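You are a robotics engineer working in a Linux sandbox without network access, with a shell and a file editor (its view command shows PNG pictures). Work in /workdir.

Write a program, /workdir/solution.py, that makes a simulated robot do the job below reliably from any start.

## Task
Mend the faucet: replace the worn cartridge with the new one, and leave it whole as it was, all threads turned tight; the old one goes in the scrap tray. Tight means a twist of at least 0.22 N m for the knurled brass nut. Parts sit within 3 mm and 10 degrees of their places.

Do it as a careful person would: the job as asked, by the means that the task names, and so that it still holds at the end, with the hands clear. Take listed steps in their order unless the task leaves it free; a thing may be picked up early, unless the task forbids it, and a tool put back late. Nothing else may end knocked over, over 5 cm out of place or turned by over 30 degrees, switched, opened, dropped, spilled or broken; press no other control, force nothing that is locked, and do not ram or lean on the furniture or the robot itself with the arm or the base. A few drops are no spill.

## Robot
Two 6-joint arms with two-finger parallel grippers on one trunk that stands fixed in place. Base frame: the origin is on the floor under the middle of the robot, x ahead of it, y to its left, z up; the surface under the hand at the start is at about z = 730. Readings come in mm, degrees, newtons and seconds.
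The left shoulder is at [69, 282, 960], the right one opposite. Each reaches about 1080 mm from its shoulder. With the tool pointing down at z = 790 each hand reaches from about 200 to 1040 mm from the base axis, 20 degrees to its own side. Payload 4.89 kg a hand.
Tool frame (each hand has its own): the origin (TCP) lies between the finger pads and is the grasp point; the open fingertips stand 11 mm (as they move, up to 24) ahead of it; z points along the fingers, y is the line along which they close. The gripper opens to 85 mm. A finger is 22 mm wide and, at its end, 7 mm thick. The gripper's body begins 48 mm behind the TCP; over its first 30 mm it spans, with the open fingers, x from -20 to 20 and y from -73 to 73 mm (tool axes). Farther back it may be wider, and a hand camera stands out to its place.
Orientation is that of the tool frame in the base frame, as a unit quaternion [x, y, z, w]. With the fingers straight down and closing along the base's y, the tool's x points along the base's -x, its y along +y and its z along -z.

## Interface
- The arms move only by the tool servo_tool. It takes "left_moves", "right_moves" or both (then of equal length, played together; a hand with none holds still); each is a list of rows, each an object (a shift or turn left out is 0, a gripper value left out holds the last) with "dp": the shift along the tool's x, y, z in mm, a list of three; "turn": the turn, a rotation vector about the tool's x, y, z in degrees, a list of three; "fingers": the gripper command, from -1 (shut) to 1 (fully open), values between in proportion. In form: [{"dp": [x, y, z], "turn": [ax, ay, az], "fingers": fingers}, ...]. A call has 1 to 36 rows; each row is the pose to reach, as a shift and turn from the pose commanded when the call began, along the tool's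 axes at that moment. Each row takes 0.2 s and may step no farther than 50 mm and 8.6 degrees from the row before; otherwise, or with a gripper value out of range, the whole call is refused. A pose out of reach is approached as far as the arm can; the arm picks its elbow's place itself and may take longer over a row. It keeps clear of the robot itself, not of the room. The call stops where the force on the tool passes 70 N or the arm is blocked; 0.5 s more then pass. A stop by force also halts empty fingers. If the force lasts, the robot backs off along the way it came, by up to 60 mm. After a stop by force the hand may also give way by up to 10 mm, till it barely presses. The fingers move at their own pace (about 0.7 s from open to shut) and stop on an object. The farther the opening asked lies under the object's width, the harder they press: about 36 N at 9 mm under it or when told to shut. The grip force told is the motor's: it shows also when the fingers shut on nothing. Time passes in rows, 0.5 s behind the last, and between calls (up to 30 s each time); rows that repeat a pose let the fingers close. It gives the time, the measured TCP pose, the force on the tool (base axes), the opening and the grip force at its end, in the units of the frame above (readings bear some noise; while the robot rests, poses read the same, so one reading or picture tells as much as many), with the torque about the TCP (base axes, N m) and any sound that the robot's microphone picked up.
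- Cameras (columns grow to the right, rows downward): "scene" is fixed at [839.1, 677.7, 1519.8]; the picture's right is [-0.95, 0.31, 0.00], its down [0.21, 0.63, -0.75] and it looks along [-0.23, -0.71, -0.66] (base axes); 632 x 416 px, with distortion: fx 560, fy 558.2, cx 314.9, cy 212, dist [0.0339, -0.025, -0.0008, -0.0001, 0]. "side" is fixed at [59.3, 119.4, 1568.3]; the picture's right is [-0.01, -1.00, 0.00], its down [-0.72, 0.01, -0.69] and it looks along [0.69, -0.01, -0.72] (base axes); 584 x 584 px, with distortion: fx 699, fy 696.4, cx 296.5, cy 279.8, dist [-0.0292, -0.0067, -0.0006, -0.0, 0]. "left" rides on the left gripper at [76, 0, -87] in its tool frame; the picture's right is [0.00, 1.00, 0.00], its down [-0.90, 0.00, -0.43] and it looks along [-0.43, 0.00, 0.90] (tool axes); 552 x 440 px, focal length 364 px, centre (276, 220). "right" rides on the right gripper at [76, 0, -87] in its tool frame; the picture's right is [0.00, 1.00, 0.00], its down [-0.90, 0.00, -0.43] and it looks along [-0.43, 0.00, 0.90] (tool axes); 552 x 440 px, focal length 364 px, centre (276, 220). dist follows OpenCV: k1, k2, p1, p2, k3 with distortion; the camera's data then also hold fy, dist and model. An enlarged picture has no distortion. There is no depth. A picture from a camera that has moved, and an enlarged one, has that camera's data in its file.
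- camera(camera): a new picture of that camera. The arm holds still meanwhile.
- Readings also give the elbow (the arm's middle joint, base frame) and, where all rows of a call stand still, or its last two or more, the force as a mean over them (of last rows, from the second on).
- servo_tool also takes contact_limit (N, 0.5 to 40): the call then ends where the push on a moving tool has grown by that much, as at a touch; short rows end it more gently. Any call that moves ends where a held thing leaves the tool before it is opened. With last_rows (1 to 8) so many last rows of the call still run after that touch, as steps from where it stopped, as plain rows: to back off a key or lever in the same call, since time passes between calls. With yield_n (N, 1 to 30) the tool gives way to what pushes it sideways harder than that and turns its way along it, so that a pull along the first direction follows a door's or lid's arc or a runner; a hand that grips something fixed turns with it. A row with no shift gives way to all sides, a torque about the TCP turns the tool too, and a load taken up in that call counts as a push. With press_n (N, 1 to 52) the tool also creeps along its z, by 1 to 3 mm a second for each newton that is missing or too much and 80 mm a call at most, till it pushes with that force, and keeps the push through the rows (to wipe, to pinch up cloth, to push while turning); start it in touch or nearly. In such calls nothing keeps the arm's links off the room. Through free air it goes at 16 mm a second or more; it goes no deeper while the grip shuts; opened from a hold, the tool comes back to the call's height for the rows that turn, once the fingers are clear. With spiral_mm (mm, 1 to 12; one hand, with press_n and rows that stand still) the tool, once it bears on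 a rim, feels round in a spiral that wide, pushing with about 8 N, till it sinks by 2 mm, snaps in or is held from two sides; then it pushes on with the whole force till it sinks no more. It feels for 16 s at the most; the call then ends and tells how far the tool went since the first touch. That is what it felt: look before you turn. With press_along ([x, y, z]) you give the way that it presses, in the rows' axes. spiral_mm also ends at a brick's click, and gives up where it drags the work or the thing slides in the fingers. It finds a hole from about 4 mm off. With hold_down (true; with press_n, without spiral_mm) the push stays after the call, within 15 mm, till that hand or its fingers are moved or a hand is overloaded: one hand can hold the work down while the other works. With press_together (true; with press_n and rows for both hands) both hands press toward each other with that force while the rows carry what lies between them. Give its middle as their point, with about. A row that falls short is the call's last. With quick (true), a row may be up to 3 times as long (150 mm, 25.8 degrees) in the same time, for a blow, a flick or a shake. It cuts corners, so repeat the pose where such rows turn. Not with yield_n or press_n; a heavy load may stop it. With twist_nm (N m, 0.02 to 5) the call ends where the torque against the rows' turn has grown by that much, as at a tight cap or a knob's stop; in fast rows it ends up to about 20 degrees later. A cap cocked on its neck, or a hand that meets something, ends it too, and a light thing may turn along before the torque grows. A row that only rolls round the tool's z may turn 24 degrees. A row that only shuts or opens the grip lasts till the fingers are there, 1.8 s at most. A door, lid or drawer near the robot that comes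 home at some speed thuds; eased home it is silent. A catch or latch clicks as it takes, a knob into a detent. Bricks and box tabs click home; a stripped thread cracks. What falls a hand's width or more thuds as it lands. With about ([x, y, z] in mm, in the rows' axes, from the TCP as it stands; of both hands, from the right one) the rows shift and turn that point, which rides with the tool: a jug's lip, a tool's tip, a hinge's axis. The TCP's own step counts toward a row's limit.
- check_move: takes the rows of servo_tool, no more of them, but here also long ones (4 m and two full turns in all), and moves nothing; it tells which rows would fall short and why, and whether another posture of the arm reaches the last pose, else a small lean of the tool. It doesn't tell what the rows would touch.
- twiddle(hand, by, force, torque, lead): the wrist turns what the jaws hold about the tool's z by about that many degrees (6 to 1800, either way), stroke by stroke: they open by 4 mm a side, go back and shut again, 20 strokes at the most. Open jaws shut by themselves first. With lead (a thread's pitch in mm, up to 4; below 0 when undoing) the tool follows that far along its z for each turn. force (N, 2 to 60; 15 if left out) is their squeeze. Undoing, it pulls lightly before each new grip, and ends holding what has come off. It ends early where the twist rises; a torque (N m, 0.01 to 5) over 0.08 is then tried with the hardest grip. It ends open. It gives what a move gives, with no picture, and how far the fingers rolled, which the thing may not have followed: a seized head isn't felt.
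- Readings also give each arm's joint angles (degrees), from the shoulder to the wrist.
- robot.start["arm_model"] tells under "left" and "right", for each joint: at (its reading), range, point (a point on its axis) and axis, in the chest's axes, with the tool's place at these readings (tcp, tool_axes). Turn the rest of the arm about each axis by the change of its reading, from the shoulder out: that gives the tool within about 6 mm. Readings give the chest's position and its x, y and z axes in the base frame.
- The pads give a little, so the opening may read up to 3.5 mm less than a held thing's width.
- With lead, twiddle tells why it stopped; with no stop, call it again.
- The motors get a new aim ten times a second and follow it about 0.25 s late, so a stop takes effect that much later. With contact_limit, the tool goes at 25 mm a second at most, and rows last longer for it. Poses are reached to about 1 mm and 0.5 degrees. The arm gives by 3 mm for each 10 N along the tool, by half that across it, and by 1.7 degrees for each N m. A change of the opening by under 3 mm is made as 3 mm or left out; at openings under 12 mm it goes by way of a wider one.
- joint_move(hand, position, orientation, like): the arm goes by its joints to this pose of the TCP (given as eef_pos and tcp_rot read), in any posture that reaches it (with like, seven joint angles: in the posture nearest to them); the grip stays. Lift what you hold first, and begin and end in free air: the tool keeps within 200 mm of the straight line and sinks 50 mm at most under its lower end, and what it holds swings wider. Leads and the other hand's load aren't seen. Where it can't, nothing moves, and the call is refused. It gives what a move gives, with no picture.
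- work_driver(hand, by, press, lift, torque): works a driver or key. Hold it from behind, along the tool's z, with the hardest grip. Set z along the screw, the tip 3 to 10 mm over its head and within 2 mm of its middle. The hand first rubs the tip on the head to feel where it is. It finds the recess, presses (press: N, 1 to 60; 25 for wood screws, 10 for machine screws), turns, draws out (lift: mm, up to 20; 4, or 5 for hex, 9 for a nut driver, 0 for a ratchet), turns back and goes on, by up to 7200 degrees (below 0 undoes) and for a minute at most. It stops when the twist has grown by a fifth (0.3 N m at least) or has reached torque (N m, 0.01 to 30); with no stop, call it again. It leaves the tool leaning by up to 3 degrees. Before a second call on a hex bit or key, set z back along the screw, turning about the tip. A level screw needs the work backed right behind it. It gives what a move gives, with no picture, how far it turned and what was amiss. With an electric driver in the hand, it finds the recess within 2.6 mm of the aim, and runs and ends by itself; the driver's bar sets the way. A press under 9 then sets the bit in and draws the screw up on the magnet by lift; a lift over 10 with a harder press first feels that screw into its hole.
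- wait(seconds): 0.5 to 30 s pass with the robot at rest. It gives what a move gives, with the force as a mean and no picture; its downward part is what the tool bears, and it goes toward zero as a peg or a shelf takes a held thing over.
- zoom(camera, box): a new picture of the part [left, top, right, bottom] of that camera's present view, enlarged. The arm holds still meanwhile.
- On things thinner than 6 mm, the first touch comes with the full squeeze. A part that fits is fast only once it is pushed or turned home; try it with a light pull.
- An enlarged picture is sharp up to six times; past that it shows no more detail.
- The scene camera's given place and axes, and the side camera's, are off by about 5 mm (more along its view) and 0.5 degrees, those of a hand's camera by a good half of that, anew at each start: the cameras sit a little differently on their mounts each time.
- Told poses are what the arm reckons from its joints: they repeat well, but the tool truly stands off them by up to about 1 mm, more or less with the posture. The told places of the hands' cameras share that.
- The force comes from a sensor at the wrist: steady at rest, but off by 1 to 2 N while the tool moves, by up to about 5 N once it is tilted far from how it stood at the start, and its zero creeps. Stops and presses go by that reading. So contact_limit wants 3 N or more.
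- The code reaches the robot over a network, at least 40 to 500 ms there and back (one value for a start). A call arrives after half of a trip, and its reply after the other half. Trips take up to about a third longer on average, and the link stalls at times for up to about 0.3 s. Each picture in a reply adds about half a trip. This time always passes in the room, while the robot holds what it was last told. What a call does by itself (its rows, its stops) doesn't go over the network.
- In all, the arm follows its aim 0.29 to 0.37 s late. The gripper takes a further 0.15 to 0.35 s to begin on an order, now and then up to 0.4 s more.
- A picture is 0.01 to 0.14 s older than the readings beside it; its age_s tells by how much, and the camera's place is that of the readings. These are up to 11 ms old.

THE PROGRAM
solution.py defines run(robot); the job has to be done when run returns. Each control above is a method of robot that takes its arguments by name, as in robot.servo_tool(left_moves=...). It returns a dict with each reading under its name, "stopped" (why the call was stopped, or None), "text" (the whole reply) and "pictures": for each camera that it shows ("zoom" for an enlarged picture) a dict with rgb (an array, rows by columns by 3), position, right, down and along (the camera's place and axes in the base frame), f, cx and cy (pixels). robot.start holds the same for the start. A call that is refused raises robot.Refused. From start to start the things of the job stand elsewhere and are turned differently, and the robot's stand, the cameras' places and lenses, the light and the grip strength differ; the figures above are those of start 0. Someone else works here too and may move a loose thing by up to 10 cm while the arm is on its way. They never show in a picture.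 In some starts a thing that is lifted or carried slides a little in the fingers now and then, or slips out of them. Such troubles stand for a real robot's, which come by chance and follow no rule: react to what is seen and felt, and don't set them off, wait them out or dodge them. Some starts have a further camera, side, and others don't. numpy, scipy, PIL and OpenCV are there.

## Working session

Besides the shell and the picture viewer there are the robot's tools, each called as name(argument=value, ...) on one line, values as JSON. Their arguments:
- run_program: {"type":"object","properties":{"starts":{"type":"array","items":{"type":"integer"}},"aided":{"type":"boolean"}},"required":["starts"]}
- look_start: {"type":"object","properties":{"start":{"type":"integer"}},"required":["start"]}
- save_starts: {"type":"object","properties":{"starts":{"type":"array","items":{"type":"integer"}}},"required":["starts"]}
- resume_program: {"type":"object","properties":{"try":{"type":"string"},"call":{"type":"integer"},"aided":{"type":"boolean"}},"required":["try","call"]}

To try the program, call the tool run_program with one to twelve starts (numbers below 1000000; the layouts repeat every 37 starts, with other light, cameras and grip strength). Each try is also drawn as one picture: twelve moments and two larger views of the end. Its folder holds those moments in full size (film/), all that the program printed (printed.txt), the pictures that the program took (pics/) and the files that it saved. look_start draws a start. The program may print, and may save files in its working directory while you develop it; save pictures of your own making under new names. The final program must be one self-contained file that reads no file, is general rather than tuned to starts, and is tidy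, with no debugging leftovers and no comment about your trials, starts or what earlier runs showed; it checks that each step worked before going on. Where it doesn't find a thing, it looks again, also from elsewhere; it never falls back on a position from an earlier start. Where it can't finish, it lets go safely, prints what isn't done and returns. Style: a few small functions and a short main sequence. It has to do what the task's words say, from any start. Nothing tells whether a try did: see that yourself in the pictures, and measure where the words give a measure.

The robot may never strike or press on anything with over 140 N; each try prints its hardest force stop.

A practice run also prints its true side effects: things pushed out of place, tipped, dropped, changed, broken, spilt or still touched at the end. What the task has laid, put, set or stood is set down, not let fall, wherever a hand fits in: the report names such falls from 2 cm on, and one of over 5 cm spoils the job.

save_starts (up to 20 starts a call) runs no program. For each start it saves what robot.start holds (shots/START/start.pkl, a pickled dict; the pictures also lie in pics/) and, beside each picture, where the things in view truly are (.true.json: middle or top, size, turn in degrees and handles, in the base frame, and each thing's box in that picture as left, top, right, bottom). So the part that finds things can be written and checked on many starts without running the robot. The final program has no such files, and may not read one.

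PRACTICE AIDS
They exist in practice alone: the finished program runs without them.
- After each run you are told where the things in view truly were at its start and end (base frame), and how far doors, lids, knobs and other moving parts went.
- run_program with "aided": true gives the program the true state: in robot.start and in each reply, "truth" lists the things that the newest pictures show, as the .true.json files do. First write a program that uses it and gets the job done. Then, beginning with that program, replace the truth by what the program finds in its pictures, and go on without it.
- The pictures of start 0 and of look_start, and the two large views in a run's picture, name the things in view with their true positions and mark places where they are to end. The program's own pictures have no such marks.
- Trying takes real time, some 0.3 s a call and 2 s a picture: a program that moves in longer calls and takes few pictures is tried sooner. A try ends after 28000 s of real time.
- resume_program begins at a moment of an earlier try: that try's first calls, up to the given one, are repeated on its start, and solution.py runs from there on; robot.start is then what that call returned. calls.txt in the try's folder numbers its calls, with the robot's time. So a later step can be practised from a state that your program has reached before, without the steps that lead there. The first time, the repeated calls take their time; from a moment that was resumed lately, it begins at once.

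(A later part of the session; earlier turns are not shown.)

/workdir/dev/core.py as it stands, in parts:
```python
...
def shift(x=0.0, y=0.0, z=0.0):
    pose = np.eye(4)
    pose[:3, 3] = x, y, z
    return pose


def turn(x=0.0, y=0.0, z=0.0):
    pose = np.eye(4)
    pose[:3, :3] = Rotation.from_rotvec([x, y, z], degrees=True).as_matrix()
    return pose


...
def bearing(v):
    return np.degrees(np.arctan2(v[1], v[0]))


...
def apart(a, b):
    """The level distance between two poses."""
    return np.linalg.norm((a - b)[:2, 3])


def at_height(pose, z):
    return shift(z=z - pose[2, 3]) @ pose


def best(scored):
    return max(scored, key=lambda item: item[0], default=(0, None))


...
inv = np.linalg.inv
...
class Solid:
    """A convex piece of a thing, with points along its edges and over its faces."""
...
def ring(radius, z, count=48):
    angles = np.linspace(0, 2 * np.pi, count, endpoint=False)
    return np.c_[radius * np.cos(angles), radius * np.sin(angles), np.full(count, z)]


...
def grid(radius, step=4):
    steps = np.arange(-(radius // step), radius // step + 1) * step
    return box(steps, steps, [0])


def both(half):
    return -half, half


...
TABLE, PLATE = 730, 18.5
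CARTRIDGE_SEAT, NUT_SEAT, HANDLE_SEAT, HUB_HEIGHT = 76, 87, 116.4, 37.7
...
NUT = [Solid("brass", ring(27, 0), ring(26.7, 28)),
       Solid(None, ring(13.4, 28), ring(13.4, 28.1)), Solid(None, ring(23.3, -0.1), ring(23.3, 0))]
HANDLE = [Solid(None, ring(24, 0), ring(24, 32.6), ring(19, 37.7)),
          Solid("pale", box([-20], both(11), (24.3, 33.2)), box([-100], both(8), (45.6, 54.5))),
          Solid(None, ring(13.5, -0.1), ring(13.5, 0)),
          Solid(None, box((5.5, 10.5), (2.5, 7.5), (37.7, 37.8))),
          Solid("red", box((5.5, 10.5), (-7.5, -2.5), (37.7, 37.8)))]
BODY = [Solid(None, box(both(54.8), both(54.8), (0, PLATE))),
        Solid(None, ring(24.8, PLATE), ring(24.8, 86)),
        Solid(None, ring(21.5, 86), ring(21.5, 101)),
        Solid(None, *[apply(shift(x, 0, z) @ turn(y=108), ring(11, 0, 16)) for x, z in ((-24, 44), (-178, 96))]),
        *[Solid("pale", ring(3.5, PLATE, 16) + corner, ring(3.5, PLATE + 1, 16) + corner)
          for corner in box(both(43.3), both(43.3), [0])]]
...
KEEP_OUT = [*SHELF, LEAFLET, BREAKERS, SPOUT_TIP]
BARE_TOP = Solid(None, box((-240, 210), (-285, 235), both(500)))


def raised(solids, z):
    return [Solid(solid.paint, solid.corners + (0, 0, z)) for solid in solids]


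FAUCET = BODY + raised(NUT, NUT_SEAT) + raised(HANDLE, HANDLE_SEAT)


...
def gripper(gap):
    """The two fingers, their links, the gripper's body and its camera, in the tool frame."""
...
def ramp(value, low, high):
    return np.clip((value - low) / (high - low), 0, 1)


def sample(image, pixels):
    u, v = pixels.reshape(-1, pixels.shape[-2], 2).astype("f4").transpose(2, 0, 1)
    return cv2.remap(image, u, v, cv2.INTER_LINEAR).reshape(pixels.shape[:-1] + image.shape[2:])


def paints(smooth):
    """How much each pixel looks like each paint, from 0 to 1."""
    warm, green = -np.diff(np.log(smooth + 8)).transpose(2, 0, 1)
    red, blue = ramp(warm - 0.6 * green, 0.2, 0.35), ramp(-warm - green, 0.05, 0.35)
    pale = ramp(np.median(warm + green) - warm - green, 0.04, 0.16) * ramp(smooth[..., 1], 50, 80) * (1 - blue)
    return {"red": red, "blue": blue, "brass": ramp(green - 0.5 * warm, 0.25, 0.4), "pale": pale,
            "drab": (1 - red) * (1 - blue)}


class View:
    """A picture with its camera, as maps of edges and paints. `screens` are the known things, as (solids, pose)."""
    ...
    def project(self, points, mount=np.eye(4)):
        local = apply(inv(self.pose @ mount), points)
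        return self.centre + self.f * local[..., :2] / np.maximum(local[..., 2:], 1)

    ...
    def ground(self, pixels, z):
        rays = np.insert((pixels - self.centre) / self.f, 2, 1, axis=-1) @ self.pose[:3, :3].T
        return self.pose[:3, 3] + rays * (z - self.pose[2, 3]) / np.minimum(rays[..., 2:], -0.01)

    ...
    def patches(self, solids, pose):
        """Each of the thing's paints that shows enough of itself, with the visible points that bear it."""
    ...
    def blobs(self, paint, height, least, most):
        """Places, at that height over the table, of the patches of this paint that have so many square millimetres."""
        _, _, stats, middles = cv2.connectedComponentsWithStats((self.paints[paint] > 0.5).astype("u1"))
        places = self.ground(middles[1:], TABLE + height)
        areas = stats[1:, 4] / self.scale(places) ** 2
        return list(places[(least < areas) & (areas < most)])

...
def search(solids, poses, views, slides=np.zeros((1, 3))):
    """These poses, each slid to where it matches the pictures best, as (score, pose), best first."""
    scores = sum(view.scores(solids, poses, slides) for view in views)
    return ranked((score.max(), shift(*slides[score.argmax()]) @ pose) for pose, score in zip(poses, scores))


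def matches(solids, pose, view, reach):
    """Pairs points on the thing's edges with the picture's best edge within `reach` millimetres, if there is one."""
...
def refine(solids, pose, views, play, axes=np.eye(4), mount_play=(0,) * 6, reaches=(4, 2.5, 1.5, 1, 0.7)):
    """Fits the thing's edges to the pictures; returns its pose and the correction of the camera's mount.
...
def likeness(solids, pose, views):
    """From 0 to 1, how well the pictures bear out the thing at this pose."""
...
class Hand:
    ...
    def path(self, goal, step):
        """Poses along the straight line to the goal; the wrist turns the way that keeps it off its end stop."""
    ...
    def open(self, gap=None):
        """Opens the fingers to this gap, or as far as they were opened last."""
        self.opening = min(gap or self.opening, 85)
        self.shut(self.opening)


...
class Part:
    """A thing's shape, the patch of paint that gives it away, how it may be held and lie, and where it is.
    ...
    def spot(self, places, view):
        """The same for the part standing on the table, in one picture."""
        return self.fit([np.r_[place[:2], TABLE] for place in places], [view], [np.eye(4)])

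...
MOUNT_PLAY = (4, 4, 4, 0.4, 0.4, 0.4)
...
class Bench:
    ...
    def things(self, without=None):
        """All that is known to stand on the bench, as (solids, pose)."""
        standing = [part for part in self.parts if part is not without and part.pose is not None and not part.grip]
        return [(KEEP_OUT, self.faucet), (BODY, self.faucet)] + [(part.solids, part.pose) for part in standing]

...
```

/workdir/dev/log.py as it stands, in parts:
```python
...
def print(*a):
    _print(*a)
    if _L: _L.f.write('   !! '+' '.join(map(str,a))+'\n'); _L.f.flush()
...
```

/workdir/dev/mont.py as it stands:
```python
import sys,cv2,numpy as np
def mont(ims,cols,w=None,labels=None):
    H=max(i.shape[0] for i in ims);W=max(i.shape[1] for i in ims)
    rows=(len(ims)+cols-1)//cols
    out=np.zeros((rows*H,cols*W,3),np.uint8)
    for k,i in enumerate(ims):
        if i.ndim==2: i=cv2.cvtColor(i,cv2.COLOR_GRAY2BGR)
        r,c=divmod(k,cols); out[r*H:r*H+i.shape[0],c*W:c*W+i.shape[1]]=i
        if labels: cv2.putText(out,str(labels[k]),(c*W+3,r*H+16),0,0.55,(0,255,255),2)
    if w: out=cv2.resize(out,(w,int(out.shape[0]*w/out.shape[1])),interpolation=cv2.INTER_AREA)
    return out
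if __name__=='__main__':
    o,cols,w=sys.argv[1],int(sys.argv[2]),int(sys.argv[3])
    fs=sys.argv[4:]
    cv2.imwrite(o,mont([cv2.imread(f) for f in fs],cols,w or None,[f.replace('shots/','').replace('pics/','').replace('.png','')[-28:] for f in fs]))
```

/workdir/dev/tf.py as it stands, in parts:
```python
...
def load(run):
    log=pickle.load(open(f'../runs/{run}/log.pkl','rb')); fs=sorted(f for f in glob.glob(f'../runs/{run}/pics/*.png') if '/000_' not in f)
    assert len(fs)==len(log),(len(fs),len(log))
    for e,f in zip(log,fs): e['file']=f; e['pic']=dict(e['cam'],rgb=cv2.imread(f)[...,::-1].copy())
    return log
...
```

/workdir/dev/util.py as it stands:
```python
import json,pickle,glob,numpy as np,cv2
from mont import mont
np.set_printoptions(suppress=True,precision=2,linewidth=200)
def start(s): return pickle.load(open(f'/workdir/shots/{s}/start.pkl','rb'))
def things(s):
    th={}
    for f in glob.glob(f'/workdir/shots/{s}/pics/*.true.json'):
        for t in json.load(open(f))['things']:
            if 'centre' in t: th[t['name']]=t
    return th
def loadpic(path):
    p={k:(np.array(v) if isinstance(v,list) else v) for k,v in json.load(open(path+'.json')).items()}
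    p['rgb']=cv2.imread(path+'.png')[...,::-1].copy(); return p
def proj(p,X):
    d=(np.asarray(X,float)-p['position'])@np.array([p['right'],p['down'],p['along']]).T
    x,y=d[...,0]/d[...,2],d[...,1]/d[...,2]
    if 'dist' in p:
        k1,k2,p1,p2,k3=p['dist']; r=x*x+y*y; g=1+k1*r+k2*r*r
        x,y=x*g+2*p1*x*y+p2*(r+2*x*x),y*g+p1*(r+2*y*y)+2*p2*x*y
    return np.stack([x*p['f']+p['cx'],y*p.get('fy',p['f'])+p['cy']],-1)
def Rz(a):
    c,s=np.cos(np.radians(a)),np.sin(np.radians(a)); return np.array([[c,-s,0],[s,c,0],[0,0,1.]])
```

```bash
cd /workdir/dev; nproc; cat tf.py; cat log.py; ls ../runs/023_start200 ../runs/024_start334; python3 - <<'E'
from util import *
print(json.load(open('/workdir/shots/338/pics/000_scene.true.json'))['things'][:3])
E
```

```text
2
# faucet measurement, replayed on saved pictures with disturbed first guesses
import sys,time,pickle,glob
from util import *
from core import *
CAM=np.eye(4); CAM[:3]=np.array([[0,1,0],[-0.9028,0,-0.43],[-0.43,0,0.9028],[76,0,-87]]).T
def load(run):
    log=pickle.load(open(f'../runs/{run}/log.pkl','rb')); fs=sorted(f for f in glob.glob(f'../runs/{run}/pics/*.png') if '/000_' not in f)
    assert len(fs)==len(log),(len(fs),len(log))
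    for e,f in zip(log,fs): e['file']=f; e['pic']=dict(e['cam'],rgb=cv2.imread(f)[...,::-1].copy())
    return log
def mk(e,gap=85):
    v=View(e['pic']); v.screens=[(gripper(gap)[:4],v.pose@inv(CAM))]; return v
if __name__=='__main__':
  rng=np.random.default_rng(0)
  for run in sys.argv[1:]:
    L=[e for e in load(run) if 'measure_faucet' in e['stack']]
    n=[t for t in L[0]['truth'] if t['name'].startswith('knur')][0]; F=shift(*n['centre'][:2],730)@turn(z=n['yaw']-90); out=[]
    for k in range(4):
        G=shift(*rng.uniform(-15,15,2))@F@turn(z=rng.uniform(-10,10)); whole=mk(L[1]); vs=[mk(e) for e in L if e is not L[1]]; t0=time.time()
        singles=[best((likeness(FAUCET,p,[v]),p) for p in [refine(FAUCET,p,[v],(8,8,3,0,0,6,0))[0] for _,p in search(FAUCET,[G@turn(z=y) for y in range(-14,15,2)],v,28)[:3]]) for v in vs]
        tops=np.array([apply(p,(0,0,130)) for _,p in singles]); mid=np.r_[tops.mean(axis=0)[:2],860]
        M0=shift(*np.mean([(mid-t)@v.pose[:3,:3] for t,v in zip(tops,vs)],axis=0))
        for v in vs: v.pose=v.pose@M0
        P=at_height(shift(*mid),730)@turn(z=bearing(sum(p[:,0] for _,p in singles))); e1=inv(F)@P
        P,M=refine(FAUCET,P,vs,(10,10,0,0,0,10,0),mount_play=(4,4,4,.4,.4,.4)); M=M0@M; e=inv(F)@P
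        if k==0: out.append(np.array([s for s,_ in singles]))
        out.append(f"[{apart(e1,np.eye(4)):.0f} {bearing(e1[:,0]):.0f}] {likeness(FAUCET,P,vs):.2f} {e[0,3]:.1f},{e[1,3]:.1f},{bearing(e[:,0]):.1f}")
    print(run,*out,M[:3,3].round(1),rotvec(M).round(1),f'{time.time()-t0:.0f}s',flush=True)


# ---- development wrapper
import pickle as _pickle, json as _json
np.set_printoptions(suppress=True,precision=2,linewidth=200)
class Logged:
    def __init__(s,robot):
        s._r=robot; s.start=robot.start; s.Refused=robot.Refused; s.log=[]; s.n=0; s.tag=''; s.truth={}; s.last=robot.start; s.f=open('trace.txt','w'); s.npic=0; s.plan={}; s.rng=np.random.default_rng(int(robot.start['pictures']['scene']['rgb'].sum()))
        s.note(robot.start)
    def note(s,r):
        for t in r.get('truth',[]):
            if 'centre' in t: s.truth[t['name']]=t
    def sabotage(s,kw):
        # practice only: lets a carried part fall, to exercise the recovery
        import sys,linecache
        fr=sys._getframe(2); where=key=None
        while fr:
            n=fr.f_code.co_name
            if n=='carry' and len(kw.get('left_moves') or kw.get('right_moves'))>2: where=fr.f_back.f_code.co_name
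            if n=='persist': key=fr.f_locals['step'].__name__
            fr=fr.f_back
        if not where or not key: return
        if key not in s.plan: s.plan[key]=int(s.rng.integers(1,3)) if s.rng.random()<DROPS.get(key,0) else -1
        s.plan[key]-=1
        if s.plan[key]!=0: return
        k=[k for k in kw if k.endswith('_moves')][0]; rows=[dict(x) for x in kw[k]]; side=k[:-6]
        i=int(s.rng.integers(0,len(rows))); rows=rows[:i+3]; rows+=[dict(rows[-1])]*3
        rows[i]=dict(rows[i],fingers=min((s.last[side+'_finger_gap']+22)/42.5-1,1))
        r=dict(s._r.servo_tool(**{k:rows})); r['stopped']='SABOTAGE: the held thing left the tool'
        return r
    def __getattr__(s,name):
        fn=getattr(s._r,name)
        def call(**kw):
            import sys
            r=s.sabotage(kw) if name=='servo_tool' and DROPS else None
            r=r or fn(**kw); s.n+=1; s.note(r)
            fr=sys._getframe(1); st=[]
            while fr and len(st)<6:
                st.append(fr.f_code.co_name); fr=fr.f_back
            st='<'.join(x for x in st if x not in('send','follow','run','<module>','call','persist') and not x.startswith('_'))[:44]
            if 'time' in r:
                s.last=r; side='left' if ('left_moves' in kw or kw.get('hand')=='left') else 'right' if ('right_moves' in kw or kw.get('hand')=='right') else getattr(s,'side','left')
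                s.side=side
                g=lambda k:r[side+'_'+k]
                ex=[l[:150] for l in r['text'].split('\n') if not l.startswith(('time','left_','right_','chest','left joints','right joints'))]
                s.f.write(f"{s.n} c={__import__('time').process_time():.0f} t={r['time']:.0f} {st} {side[0]} p={g('eef_pos')} F={g('ft_force')} Tz={g('torque')[2]} gap={g('finger_gap')} gf={g('grasp_force')} q7={g('joint angles')[6]} {ex or ''}\n")
            elif r.get('pictures'):
                p=list(r['pictures'].values())[0]; s.npic+=1
                s.log.append(dict(n=s.n,k=s.npic,tag=s.tag,stack=st,kw=kw,truth=r.get('truth'),told={k:v for k,v in s.last.items() if k not in('pictures','text','truth','arm_model')},cam={k:v for k,v in p.items() if k!='rgb'}))
                s.f.write(f"{s.n} PIC {s.npic} {st} {s.tag} {kw.get('camera')} "+' | '.join(f"{t['name'][:4]} {t['centre']} {t['yaw']} t{t['tilt']}" for t in r.get('truth') or [] if 'centre' in t and t['name'] in ('new cartridge','worn cartridge','knurled brass nut','faucet handle','scrap tray')).replace('.0','')+'\n')
                _pickle.dump(s.log,open('log.pkl','wb'))
            s.f.flush()
            return r
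        return call
_L=None
_NAMES={'new cartridge':'new cartridge','worn cartridge':'worn cartridge','nut':'knurled brass nut','handle':'faucet handle','scrap tray':'scrap tray','faucet':'knurled brass nut'}
def note(what,part,score,pose,extra=None):
    if _L is None: return
    t=_L.truth.get(_NAMES[part.name])
    line=f"   ## {what} {part.name} {score:.2f}"
    if pose is not None:
        line+=f" p={pose[:3,3].round(1)} yaw={bearing(pose[:,0]):.1f} tilt={np.degrees(np.arccos(np.clip(pose[2,2],-1,1))):.1f}"
    if extra is not None: line+=f" d={extra[:3,3]} r={rotvec(extra)}"
    if t: line+=f" TRUE {t['centre']} {wrap(t['yaw']-90):.0f} t{t['tilt']}"
    _L.f.write(line+'\n'); _L.f.flush()
_print=print
def print(*a):
    _print(*a)
    if _L: _L.f.write('   !! '+' '.join(map(str,a))+'\n'); _L.f.flush()
_run=run
def run(robot):
    global _L
    _L=Logged(robot)
    _run(_L)
../runs/023_start200:
calls.txt
film.png
log.pkl
printed.txt
solution.py
trace.txt

../runs/024_start334:
calls.txt
film
film.png
pics
printed.txt
solution.py
[{'name': 'new cartridge', 'centre': [903.0, -85.0, 765.0], 'size': [35.0, 38.0, 70.0], 'yaw': -168.0, 'tilt': 0, 'foot_top_z': [730.0, 800.0], 'box': [242, 290, 260, 315]}, {'name': 'knurled brass nut', 'centre': [760.0, -10.0, 831.0], 'size': [54.0, 54.0, 28.0], 'yaw': -180.0, 'tilt': 0, 'foot_top_z': [817.0, 845.0], 'box': [304, 251, 329, 272]}, {'name': 'faucet handle', 'centre': [760.0, -48.0, 874.0], 'size': [48.0, 124.0, 55.0], 'yaw': -180.0, 'tilt': 0, 'foot_top_z': [846.0, 901.0], 'box': [278, 216, 327, 264]}]
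```

```bash
cd /workdir/dev; cat > mkcore.sh <<'E'
#!/bin/bash
cd /workdir
cat src/a_geometry.py src/b1_solid.py src/b2_parts.py src/b3_vision.py src/c_hand.py src/d_bench.py src/e_moves.py > dev/core.py
echo "note=lambda *a:None" >> dev/core.py
E
chmod +x mkcore.sh; ./mkcore.sh; cat > w4.py <<'E'
# components of the likeness at the true faucet, and colours of the nut
import sys,os
from util import *
from core import *
whole=Part("faucet", FAUCET, ("brass", 100, 150, 6000))
SS=sorted(int(s) for s in os.listdir('../shots') if os.path.exists(f'../shots/{s}/start.pkl'))
def one(s):
    d=start(s); n=things(s).get('knurled brass nut')
    if not n: return f'{s} no nut in view'
    F=shift(*n['centre'][:2],730)@turn(z=n['yaw']-90); out=f'{s:5d}'
    for c in ('scene','side'):
        if c not in d['pictures']: continue
        v=View(d['pictures'][c]); bl=[b for b in v.blobs(*whole.mark) if np.linalg.norm(b[:2])<1300]
        near=[b for b in bl if apart(shift(*b),F)<45]
        sc,p=whole.spot(near,v)
        out+=f' | {c} n={len(bl):2d} near={len(near)} {sc:.2f}'
        if p is not None:
            _,px,_,found=matches(FAUCET,p,v,0.8)
            sh={k:round(float(sample(v.paints[k],v.project(pt)).mean()),2) for k,pt in v.patches(FAUCET,p)}
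            sm=cv2.GaussianBlur(d['pictures'][c]['rgb'].astype('f4'),(0,0),.9)
            out+=f' e={found.mean():.2f} {sh} d={apart(p,F):.0f} y={bearing((inv(F)@p)[:,0]):.0f}'
    return out
if __name__=='__main__':
    from multiprocessing import Pool
    for o in Pool(2).imap(one,SS): print(o,flush=True)
E
OMP_NUM_THREADS=1 timeout 570 python3 w4.py > o1.txt; wc -l o1.txt; sed "s/'//g" o1.txt | awk '{print}' | sort -k7 -t' ' | python3 -c "
import sys,re
L=[l.rstrip() for l in sys.stdin]
def sc(l):
    m=re.search(r'scene n= ?\d+ near=\d (\S+)',l); return float(m.group(1)) if m else -1
for l in sorted(L,key=sc)[:32]: print(l)
"
```

```text
115 o1.txt
 1030 | scene n=13 near=1 0.23 e=0.63 {brass: 0.7, pale: 0.01} d=8 y=0 | side n= 9 near=1 0.77 e=0.82 {brass: 0.73, pale: 0.73} d=5 y=-0
 1037 | scene n= 7 near=1 0.25 e=0.67 {brass: 0.76, pale: 0.0} d=11 y=5 | side n= 7 near=1 0.54 e=0.74 {brass: 0.69, pale: 0.26} d=0 y=90
    6 | scene n=11 near=1 0.25 e=0.67 {brass: 0.77, pale: 0.04} d=10 y=0 | side n= 9 near=1 0.30 e=0.82 {brass: 0.57, pale: 0.02} d=4 y=-0
 1013 | scene n=11 near=1 0.26 e=0.69 {brass: 0.74, pale: 0.04} d=8 y=2 | side n= 8 near=1 0.79 e=0.84 {brass: 0.81, pale: 0.53} d=6 y=0
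 1068 | scene n=11 near=1 0.27 e=0.74 {brass: 0.86, pale: 0.01} d=14 y=0 | side n=14 near=1 0.27 e=0.75 {brass: 0.67, pale: 0.01} d=5 y=0
 1054 | scene n=11 near=1 0.27 e=0.75 {brass: 0.84, pale: 0.0} d=16 y=0 | side n= 8 near=1 0.55 e=0.83 {brass: 0.82, pale: 0.22} d=5 y=0
   34 | scene n=10 near=1 0.27 e=0.71 {brass: 0.64, pale: 0.03} d=4 y=2 | side n= 8 near=1 0.28 e=0.75 {brass: 0.67, pale: 0.03} d=23 y=1
    7 | scene n=11 near=1 0.27 e=0.73 {brass: 0.84, pale: 0.0} d=11 y=0 | side n= 4 near=1 0.37 e=0.84 {brass: 0.84, pale: 0.1} d=1 y=-0
 1053 | scene n=14 near=1 0.28 e=0.75 {brass: 0.81, pale: 0.01} d=14 y=-0 | side n=10 near=1 0.31 e=0.61 {brass: 0.75, pale: 0.14} d=1 y=10
 1044 | scene n=16 near=1 0.28 e=0.77 {brass: 0.88, pale: 0.0} d=14 y=-0 | side n=10 near=1 0.31 e=0.80 {brass: 0.77, pale: 0.05} d=16 y=-0
 1035 | scene n=10 near=1 0.29 e=0.80 {brass: 0.74, pale: 0.02} d=11 y=0 | side n=17 near=1 0.27 e=0.73 {brass: 0.73, pale: 0.0} d=8 y=1
   17 | scene n= 6 near=1 0.29 e=0.79 {brass: 0.8, pale: 0.01} d=3 y=0 | side n=10 near=1 0.26 e=0.71 {brass: 0.81, pale: 0.0} d=16 y=-0
   26 | scene n= 7 near=1 0.29 e=0.79 {brass: 0.86, pale: 0.02} d=7 y=-0 | side n= 9 near=1 0.27 e=0.73 {brass: 0.84, pale: 0.01} d=8 y=0
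 1023 | scene n= 7 near=1 0.29 e=0.75 {brass: 0.76, pale: 0.05} d=7 y=1 | side n=10 near=1 0.27 e=0.74 {brass: 0.76, pale: 0.02} d=8 y=-0
 1011 | scene n= 8 near=1 0.29 e=0.76 {brass: 0.73, pale: 0.05} d=7 y=-3 | side n= 4 near=1 0.35 e=0.80 {brass: 0.65, pale: 0.1} d=7 y=0
 1009 | scene n= 8 near=1 0.29 e=0.78 {brass: 0.61, pale: 0.02} d=8 y=0 | side n=10 near=1 0.42 e=0.80 {brass: 0.69, pale: 0.15} d=5 y=-0
 1062 | scene n= 8 near=1 0.29 e=0.79 {brass: 0.62, pale: 0.02} d=3 y=0 | side n= 5 near=1 0.62 e=0.82 {brass: 0.58, pale: 0.27} d=3 y=-0
 1066 | scene n= 9 near=1 0.29 e=0.80 {brass: 0.75, pale: 0.0} d=12 y=0 | side n=11 near=1 0.29 e=0.78 {brass: 0.68, pale: 0.02} d=16 y=1
    0 | scene n= 5 near=1 0.29 e=0.77 {brass: 0.83, pale: 0.05} d=2 y=-0 | side n= 6 near=1 0.83 e=0.88 {brass: 0.81, pale: 0.6} d=12 y=-0
 1000 | scene n=10 near=1 0.30 e=0.76 {brass: 0.68, pale: 0.05} d=5 y=-1 | side n= 7 near=1 0.76 e=0.81 {brass: 0.6, pale: 0.49} d=4 y=0
 1031 | scene n=10 near=1 0.30 e=0.82 {brass: 0.77, pale: 0.0} d=10 y=-0 | side n=15 near=1 0.29 e=0.78 {brass: 0.71, pale: 0.0} d=0 y=0
   19 | scene n= 8 near=1 0.30 e=0.74 {brass: 0.76, pale: 0.08} d=15 y=-1 | side n= 3 near=1 0.39 e=0.79 {brass: 0.7, pale: 0.13} d=4 y=-0
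   12 | scene n= 9 near=1 0.30 e=0.76 {brass: 0.82, pale: 0.06} d=14 y=-0 | side n= 9 near=1 0.30 e=0.71 {brass: 0.78, pale: 0.09} d=7 y=0
   29 | scene n=12 near=1 0.30 e=0.79 {brass: 0.88, pale: 0.05} d=2 y=-0 | side n=10 near=1 0.26 e=0.70 {brass: 0.79, pale: 0.02} d=6 y=5
 1059 | scene n= 6 near=1 0.30 e=0.71 {brass: 0.72, pale: 0.09} d=10 y=-0 | side n= 6 near=1 0.74 e=0.79 {brass: 0.69, pale: 0.35} d=4 y=-0
 1041 | scene n= 8 near=1 0.30 e=0.72 {brass: 0.65, pale: 0.08} d=12 y=-0 | side n= 8 near=1 0.46 e=0.82 {brass: 0.62, pale: 0.17} d=2 y=0
 1027 | scene n= 7 near=1 0.30 e=0.75 {brass: 0.77, pale: 0.06} d=10 y=-1 | side n=14 near=1 0.58 e=0.88 {brass: 0.68, pale: 0.22} d=3 y=0
 1051 | scene n= 7 near=1 0.30 e=0.76 {brass: 0.83, pale: 0.07} d=3 y=0 | side n= 4 near=1 0.78 e=0.83 {brass: 0.71, pale: 0.43} d=8 y=-0
 1067 | scene n= 4 near=1 0.30 e=0.77 {brass: 0.64, pale: 0.05} d=13 y=1 | side n= 6 near=1 0.79 e=0.84 {red: 0.55, brass: 0.56, pale: 0.57} d=5 y=-0
 1075 | scene n= 7 near=1 0.30 e=0.78 {brass: 0.73, pale: 0.05} d=3 y=-0 | side n= 8 near=1 0.37 e=0.77 {brass: 0.72, pale: 0.12} d=4 y=-1
 1056 | scene n= 6 near=1 0.30 e=0.81 {brass: 0.63, pale: 0.02} d=9 y=1 | side n= 5 near=1 0.51 e=0.70 {brass: 0.74, pale: 0.26} d=9 y=4
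 1010 | scene n= 4 near=1 0.30 e=0.81 {brass: 0.74, pale: 0.0} d=10 y=-0 | side n=12 near=1 0.27 e=0.75 {brass: 0.72, pale: 0.0} d=4 y=-0
```

```bash
cd /workdir/dev; cat > w5.py <<'E'
# colour of the nut vs clutter
import sys,os
from util import *
SS=sorted(int(s) for s in os.listdir('../shots') if os.path.exists(f'../shots/{s}/start.pkl'))
rng=np.random.default_rng(0); W=[]
for s in SS:
    d=start(s); n=things(s).get('knurled brass nut')
    if not n: continue
    c=np.array(n['centre'])
    for cam in ('scene','side'):
        p=d['pictures'].get(cam)
        if p is None: continue
        sm=cv2.GaussianBlur(p['rgb'].astype('f4'),(0,0),.9); warm,green=-np.diff(np.log(sm+8)).transpose(2,0,1)
        u=proj(p,c).round().astype(int); r=int(45*p['f']/np.linalg.norm(c-p['position']))
        w,g=warm[max(u[1]-r,0):u[1]+r,max(u[0]-r,0):u[0]+r],green[max(u[1]-r,0):u[1]+r,max(u[0]-r,0):u[0]+r]
        m=g-.5*w>.33
        if m.sum()>5: W.append((s,np.percentile(w[m],5),np.median(w[m]),np.percentile(w[m],95),np.median(g[m]),m.sum()))
W=np.array(W); print(len(W)); print(np.percentile(W[:,1:],[0,2,10,50,90,100],axis=0))
E
python3 w5.py
```

```text
230
[[  0.13   0.24   0.3    0.52 125.  ]
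 [  0.17   0.28   0.33   0.66 143.58]
 [  0.21   0.32   0.37   0.72 179.9 ]
 [  0.25   0.37   0.43   0.83 296.  ]
 [  0.3    0.42   0.58   0.9  536.6 ]
 [  0.35   0.49   0.73   0.97 801.  ]]
```

```bash
cd /workdir; python3 - <<'E'
import re
p='src/b3_vision.py'; s=open(p).read()
old='''    pale = ramp(np.median(warm + green) - warm - green, 0.04, 0.16) * ramp(smooth[..., 1], 50, 80) * (1 - blue)
    return {"red": red, "blue": blue, "brass": ramp(green - 0.5 * warm, 0.25, 0.4), "pale": pale,
            "drab": (1 - red) * (1 - blue)}
'''
new='''    brass = ramp(green - 0.5 * warm, 0.25, 0.4) * ramp(warm, -0.1, 0)
    pale = ramp(np.median(warm + green) - warm - green, 0.04, 0.16) * ramp(smooth[..., 1], 50, 80) * (1 - blue)
    return {"red": red, "blue": blue, "brass": brass, "pale": pale, "drab": (1 - red) * (1 - blue)}
'''
assert old in s; open(p,'w').write(s.replace(old,new))
p='src/b2_parts.py'; s=open(p).read()
old='''def raised(solids, z):
    return [Solid(solid.paint, solid.corners + (0, 0, z)) for solid in solids]


FAUCET = BODY + raised(NUT, NUT_SEAT) + raised(HANDLE, HANDLE_SEAT)
'''
new='''FAUCET = [*BODY, *[Solid(solid.paint, solid.corners + (0, 0, NUT_SEAT)) for solid in NUT],
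          *[Solid(None, solid.corners + (0, 0, HANDLE_SEAT)) for solid in HANDLE]]
'''
assert old in s; s=s.replace("both(500)))\n\n\n"+old,"both(500)))\n"+new)
s=s.replace('Solid("pale", ring(3.5, PLATE, 16)','Solid(None, ring(3.5, PLATE, 16)')
open(p,'w').write(s)
E
sed -n 18,45p src/b2_parts.py; cd dev; ./mkcore.sh; cat > w6.py <<'E'
# rank of the true faucet among all candidates, per camera
import sys,os,time
from util import *
from core import *
whole=Part("faucet", FAUCET, ("brass", 100, 150, 6000))
SS=sorted(int(s) for s in os.listdir('../shots') if os.path.exists(f'../shots/{s}/start.pkl'))
def one(s):
    d=start(s); n=things(s).get('knurled brass nut')
    F=shift(*n['centre'][:2],730)@turn(z=n['yaw']-90); res={}; t0=time.time()
    for c in d['pictures']:
        v=View(d['pictures'][c]); bl=[b for b in v.blobs(*whole.mark) if np.linalg.norm(b[:2])<1300]
        res[c]=[(sc,apart(p,F),bearing((inv(F)@p)[:,0])) for sc,p in (whole.spot([b],v) for b in bl) if p is not None]
    return s,res,time.time()-t0
if __name__=='__main__':
    from multiprocessing import Pool
    R=[]
    for o in Pool(2).imap(one,SS): R.append(o); pickle.dump(R,open('w6.pkl','wb'))
E
OMP_NUM_THREADS=1 python3 w6.py; echo done
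```

```text
NUT = [Solid("brass", ring(27, 0), ring(26.7, 28)),
       Solid(None, ring(13.4, 28), ring(13.4, 28.1)), Solid(None, ring(23.3, -0.1), ring(23.3, 0))]
HANDLE = [Solid(None, ring(24, 0), ring(24, 32.6), ring(19, 37.7)),
          Solid("pale", box([-20], both(11), (24.3, 33.2)), box([-100], both(8), (45.6, 54.5))),
          Solid(None, ring(13.5, -0.1), ring(13.5, 0)),
          Solid(None, box((5.5, 10.5), (2.5, 7.5), (37.7, 37.8))),
          Solid("red", box((5.5, 10.5), (-7.5, -2.5), (37.7, 37.8)))]
BODY = [Solid(None, box(both(54.8), both(54.8), (0, PLATE))),
        Solid(None, ring(24.8, PLATE), ring(24.8, 86)),
        Solid(None, ring(21.5, 86), ring(21.5, 101)),
        Solid(None, *[apply(shift(x, 0, z) @ turn(y=108), ring(11, 0, 16)) for x, z in ((-24, 44), (-178, 96))]),
        *[Solid(None, ring(3.5, PLATE, 16) + corner, ring(3.5, PLATE + 1, 16) + corner)
          for corner in box(both(43.3), both(43.3), [0])]]
TRAY = [Solid("red", box(both(55), both(55), (0, 4))),
        *[Solid("red", apply(turn(z=a), box((55, 57), both(52), [0])), apply(turn(z=a), box((57, 60), both(55), [30])))
          for a in (0, 90, 180, 270)]]
SHELF = [Solid(None, box((-240, -500), (-700, 260), (98, 115))), Solid(None, box((-255, -315), (205, 255), (0, 98)))]
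LEAFLET = Solid(None, box((-240, -500), both(260), [115]), box((-320, -500), both(260), [410]))
BREAKERS = Solid(None, box((-135, 235), (-285, -500), (0, 70)))
SPOUT_TIP = Solid(None, ring(11, 100, 16) + (-182, 0, 0), ring(11, 72, 16) + (-190, 0, 0))
KEEP_OUT = [*SHELF, LEAFLET, BREAKERS, SPOUT_TIP]
BARE_TOP = Solid(None, box((-240, 210), (-285, 235), both(500)))
FAUCET = [*BODY, *[Solid(solid.paint, solid.corners + (0, 0, NUT_SEAT)) for solid in NUT],
          *[Solid(None, solid.corners + (0, 0, HANDLE_SEAT)) for solid in HANDLE]]


@cache
def gripper(gap):
Still running in the background as job /tmp/bash_jobs.1000/41abd7fcea4f (pid 2911).
```

```bash
cd /workdir/dev; cat > w7.py <<'E'
from util import *
R=pickle.load(open('w6.pkl','rb')); print(len(R),'time',np.percentile([t for *_,t in R],[50,100]))
for cams in (('scene',),('scene','left','right'),('scene','side','left','right')):
    rows=[]
    for s,res,t in R:
        L=sorted([x for c in cams for x in res.get(c,[])],reverse=True)
        tr=[i for i,x in enumerate(L) if x[1]<30]
        fa=[x[0] for x in L if x[1]>=30]
        rows.append((s,tr[0] if tr else 99,L[tr[0]][0] if tr else 0,max(fa,default=0),L[tr[0]][2] if tr else 0,len(L)))
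    rows=np.array(rows); print(cams,'ranks',np.unique(rows[:,1],return_counts=True)); print(' true',np.percentile(rows[:,2],[0,5,50]),'false',np.percentile(rows[:,3],[50,95,100]),'n',np.percentile(rows[:,5],[50,100]))
    print(rows[(rows[:,1]>0)|(abs(rows[:,4])>8)])
E
python3 w7.py
```

```text
115 time [ 9.52 21.73]
('scene',) ranks (array([0.]), array([115]))
 true [0.52 0.64 0.75] false [0.39 0.51 0.54] n [ 4. 14.]
[[1015.      0.      0.52    0.33  -88.44    3.  ]]
('scene', 'left', 'right') ranks (array([0.]), array([115]))
 true [0.62 0.69 0.79] false [0.4  0.51 0.54] n [ 8. 18.]
[]
('scene', 'side', 'left', 'right') ranks (array([0.]), array([115]))
 true [0.71 0.74 0.8 ] false [0.44 0.52 0.54] n [13. 27.]
[]
```

```bash
cd /workdir/dev; cat > w8.py <<'E'
import sys,os,time
from util import *
from core import *
CAM=np.eye(4); CAM[:3]=np.array([[0,1,0],[-0.9028,0,-0.43],[-0.43,0,0.9028],[76,0,-87]]).T
whole=Part("faucet", FAUCET, ("brass", 100, 150, 6000))
def truthF(s):
    k=s%37 if s%37!=36 else 1035
    n=things(k)['knurled brass nut']; return shift(*n['centre'][:2],730)@turn(z=n['yaw']-90)
def hv(p,gap=85,screens=()):
    v=View(p,screens=screens); v.screens=list(screens)+[(gripper(gap)[:4],v.pose@inv(CAM))]; return v
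def one(d):
    s=int(d.split('start')[-1]); F=truthF(s); rng=np.random.default_rng(s)
    Z=[loadpic(f[:-4]) for f in sorted(glob.glob(d+'/pics/*_zoom.png'))]
    fixed=[loadpic(f[:-4])['position'] for f in glob.glob(d+'/pics/000_s*.png')]
    isf=[any(np.linalg.norm(p['position']-q)<1 for q in fixed) for p in Z]; out=f'{s} zoom'
    for p,f in list(zip(Z,isf))[:(2 if s!=338 else 10)]:
        v=View(p); c=v.ground(v.size/2,810); sc,P=whole.spot([c],v); out+=f' {sc:.2f}({apart(P,F):.0f},{bearing((inv(F)@P)[:,0]):.0f})'
    H=[p for p,f in zip(Z,isf) if not f][:4]
    if H:
        faucet=shift(*rng.uniform(-12,12,2))@F@turn(z=rng.uniform(-4,4)); views=[];poses=[]; out+=' | '
        for p in H:
            view=hv(p)
            found = search(FAUCET, [faucet @ turn(z=yaw) for yaw in range(-14, 15, 2)], [view], grid(28))[:3]
            fits = [refine(FAUCET, pose, [view], (8, 8, 3, 0, 0, 6, 0))[0] for _, pose in found]
            score, pose = best((likeness(FAUCET, pose, [view]), pose) for pose in fits)
            out+=f' {score:.2f}'
            faucet, views, poses = at_height(pose, TABLE), views + [view], poses + [pose]
        faucet[:2, 3] = np.mean(poses, axis=0)[:2, 3]
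        rough = shift(*np.mean([(faucet - pose)[:3, 3] @ view.pose[:3, :3] for pose, view in zip(poses, views)], axis=0))
        for view in views: view.pose = view.pose @ rough
        faucet, fine = refine(FAUCET, faucet, views, (10, 10, 0, 0, 0, 10, 0), mount_play=MOUNT_PLAY)
        e=inv(F)@faucet; out+=f' all {likeness(FAUCET, faucet, views):.2f} e={e[:2,3]} {bearing(e[:,0]):.1f}'
        pickle.dump((faucet,rough@fine),open(d+'/calib.pkl','wb'))
    return out
if __name__=='__main__':
    from multiprocessing import Pool
    for o in Pool(2).imap(one,sorted(glob.glob('../runs/'+sys.argv[1]+'*'))): print(o,flush=True)
E
OMP_NUM_THREADS=1 python3 w8.py 024
```

```text
333 zoom 0.83(3,0) 0.84(8,0) |  0.78 0.82 0.84 0.81 all 0.89 e=[ 0.08 -0.18] 0.3
334 zoom 0.82(3,0) 0.86(13,-0) |  0.88 0.85 0.86 0.86 all 0.93 e=[-0.07  1.04] -0.0
335 zoom 0.78(27,1) 0.81(8,0) |  0.86 0.87 0.77 0.83 all 0.89 e=[ 1.76 -0.24] 0.3
336 zoom 0.84(10,0) 0.85(6,0) |  0.81 0.73 0.73 0.82 all 0.92 e=[-0.37 -1.48] 0.3
337 zoom 0.65(5,3) 0.84(5,0) |  0.84 0.87 0.55 0.86 all 0.92 e=[-0.67 -0.92] -0.3
338 zoom 0.06(397,3) 0.03(439,126) 0.04(496,162) 0.04(495,111) 0.06(375,102) 0.06(437,163) 0.06(353,113) 0.05(434,162) 0.05(397,18) 0.04(398,114)
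353 zoom 0.67(12,5) 0.82(9,-0) |  0.81 0.80 0.77 0.81 all 0.89 e=[1.6  0.08] 0.3
354 zoom 0.86(2,0) 0.85(2,-0) |  0.85 0.88 0.84 0.86 all 0.93 e=[ 0.04 -0.52] -1.2
356 zoom 0.11(39,21) 0.86(16,-0) |  0.83 0.86 0.84 0.83 all 0.89 e=[-0.09 -0.62] -0.0
357 zoom 0.84(10,1) 0.84(5,-0) |  0.86 0.85 0.87 0.86 all 0.92 e=[-0.39 -0.1 ] 0.3
358 zoom 0.89(3,-0) 0.85(13,-0) |  0.83 0.85 0.76 0.79 all 0.90 e=[-0.82  0.14] -0.3
369 zoom 0.52(11,5) 0.84(8,0) |  0.74 0.78 0.88 0.85 all 0.92 e=[-0.29 -0.37] -0.3
```

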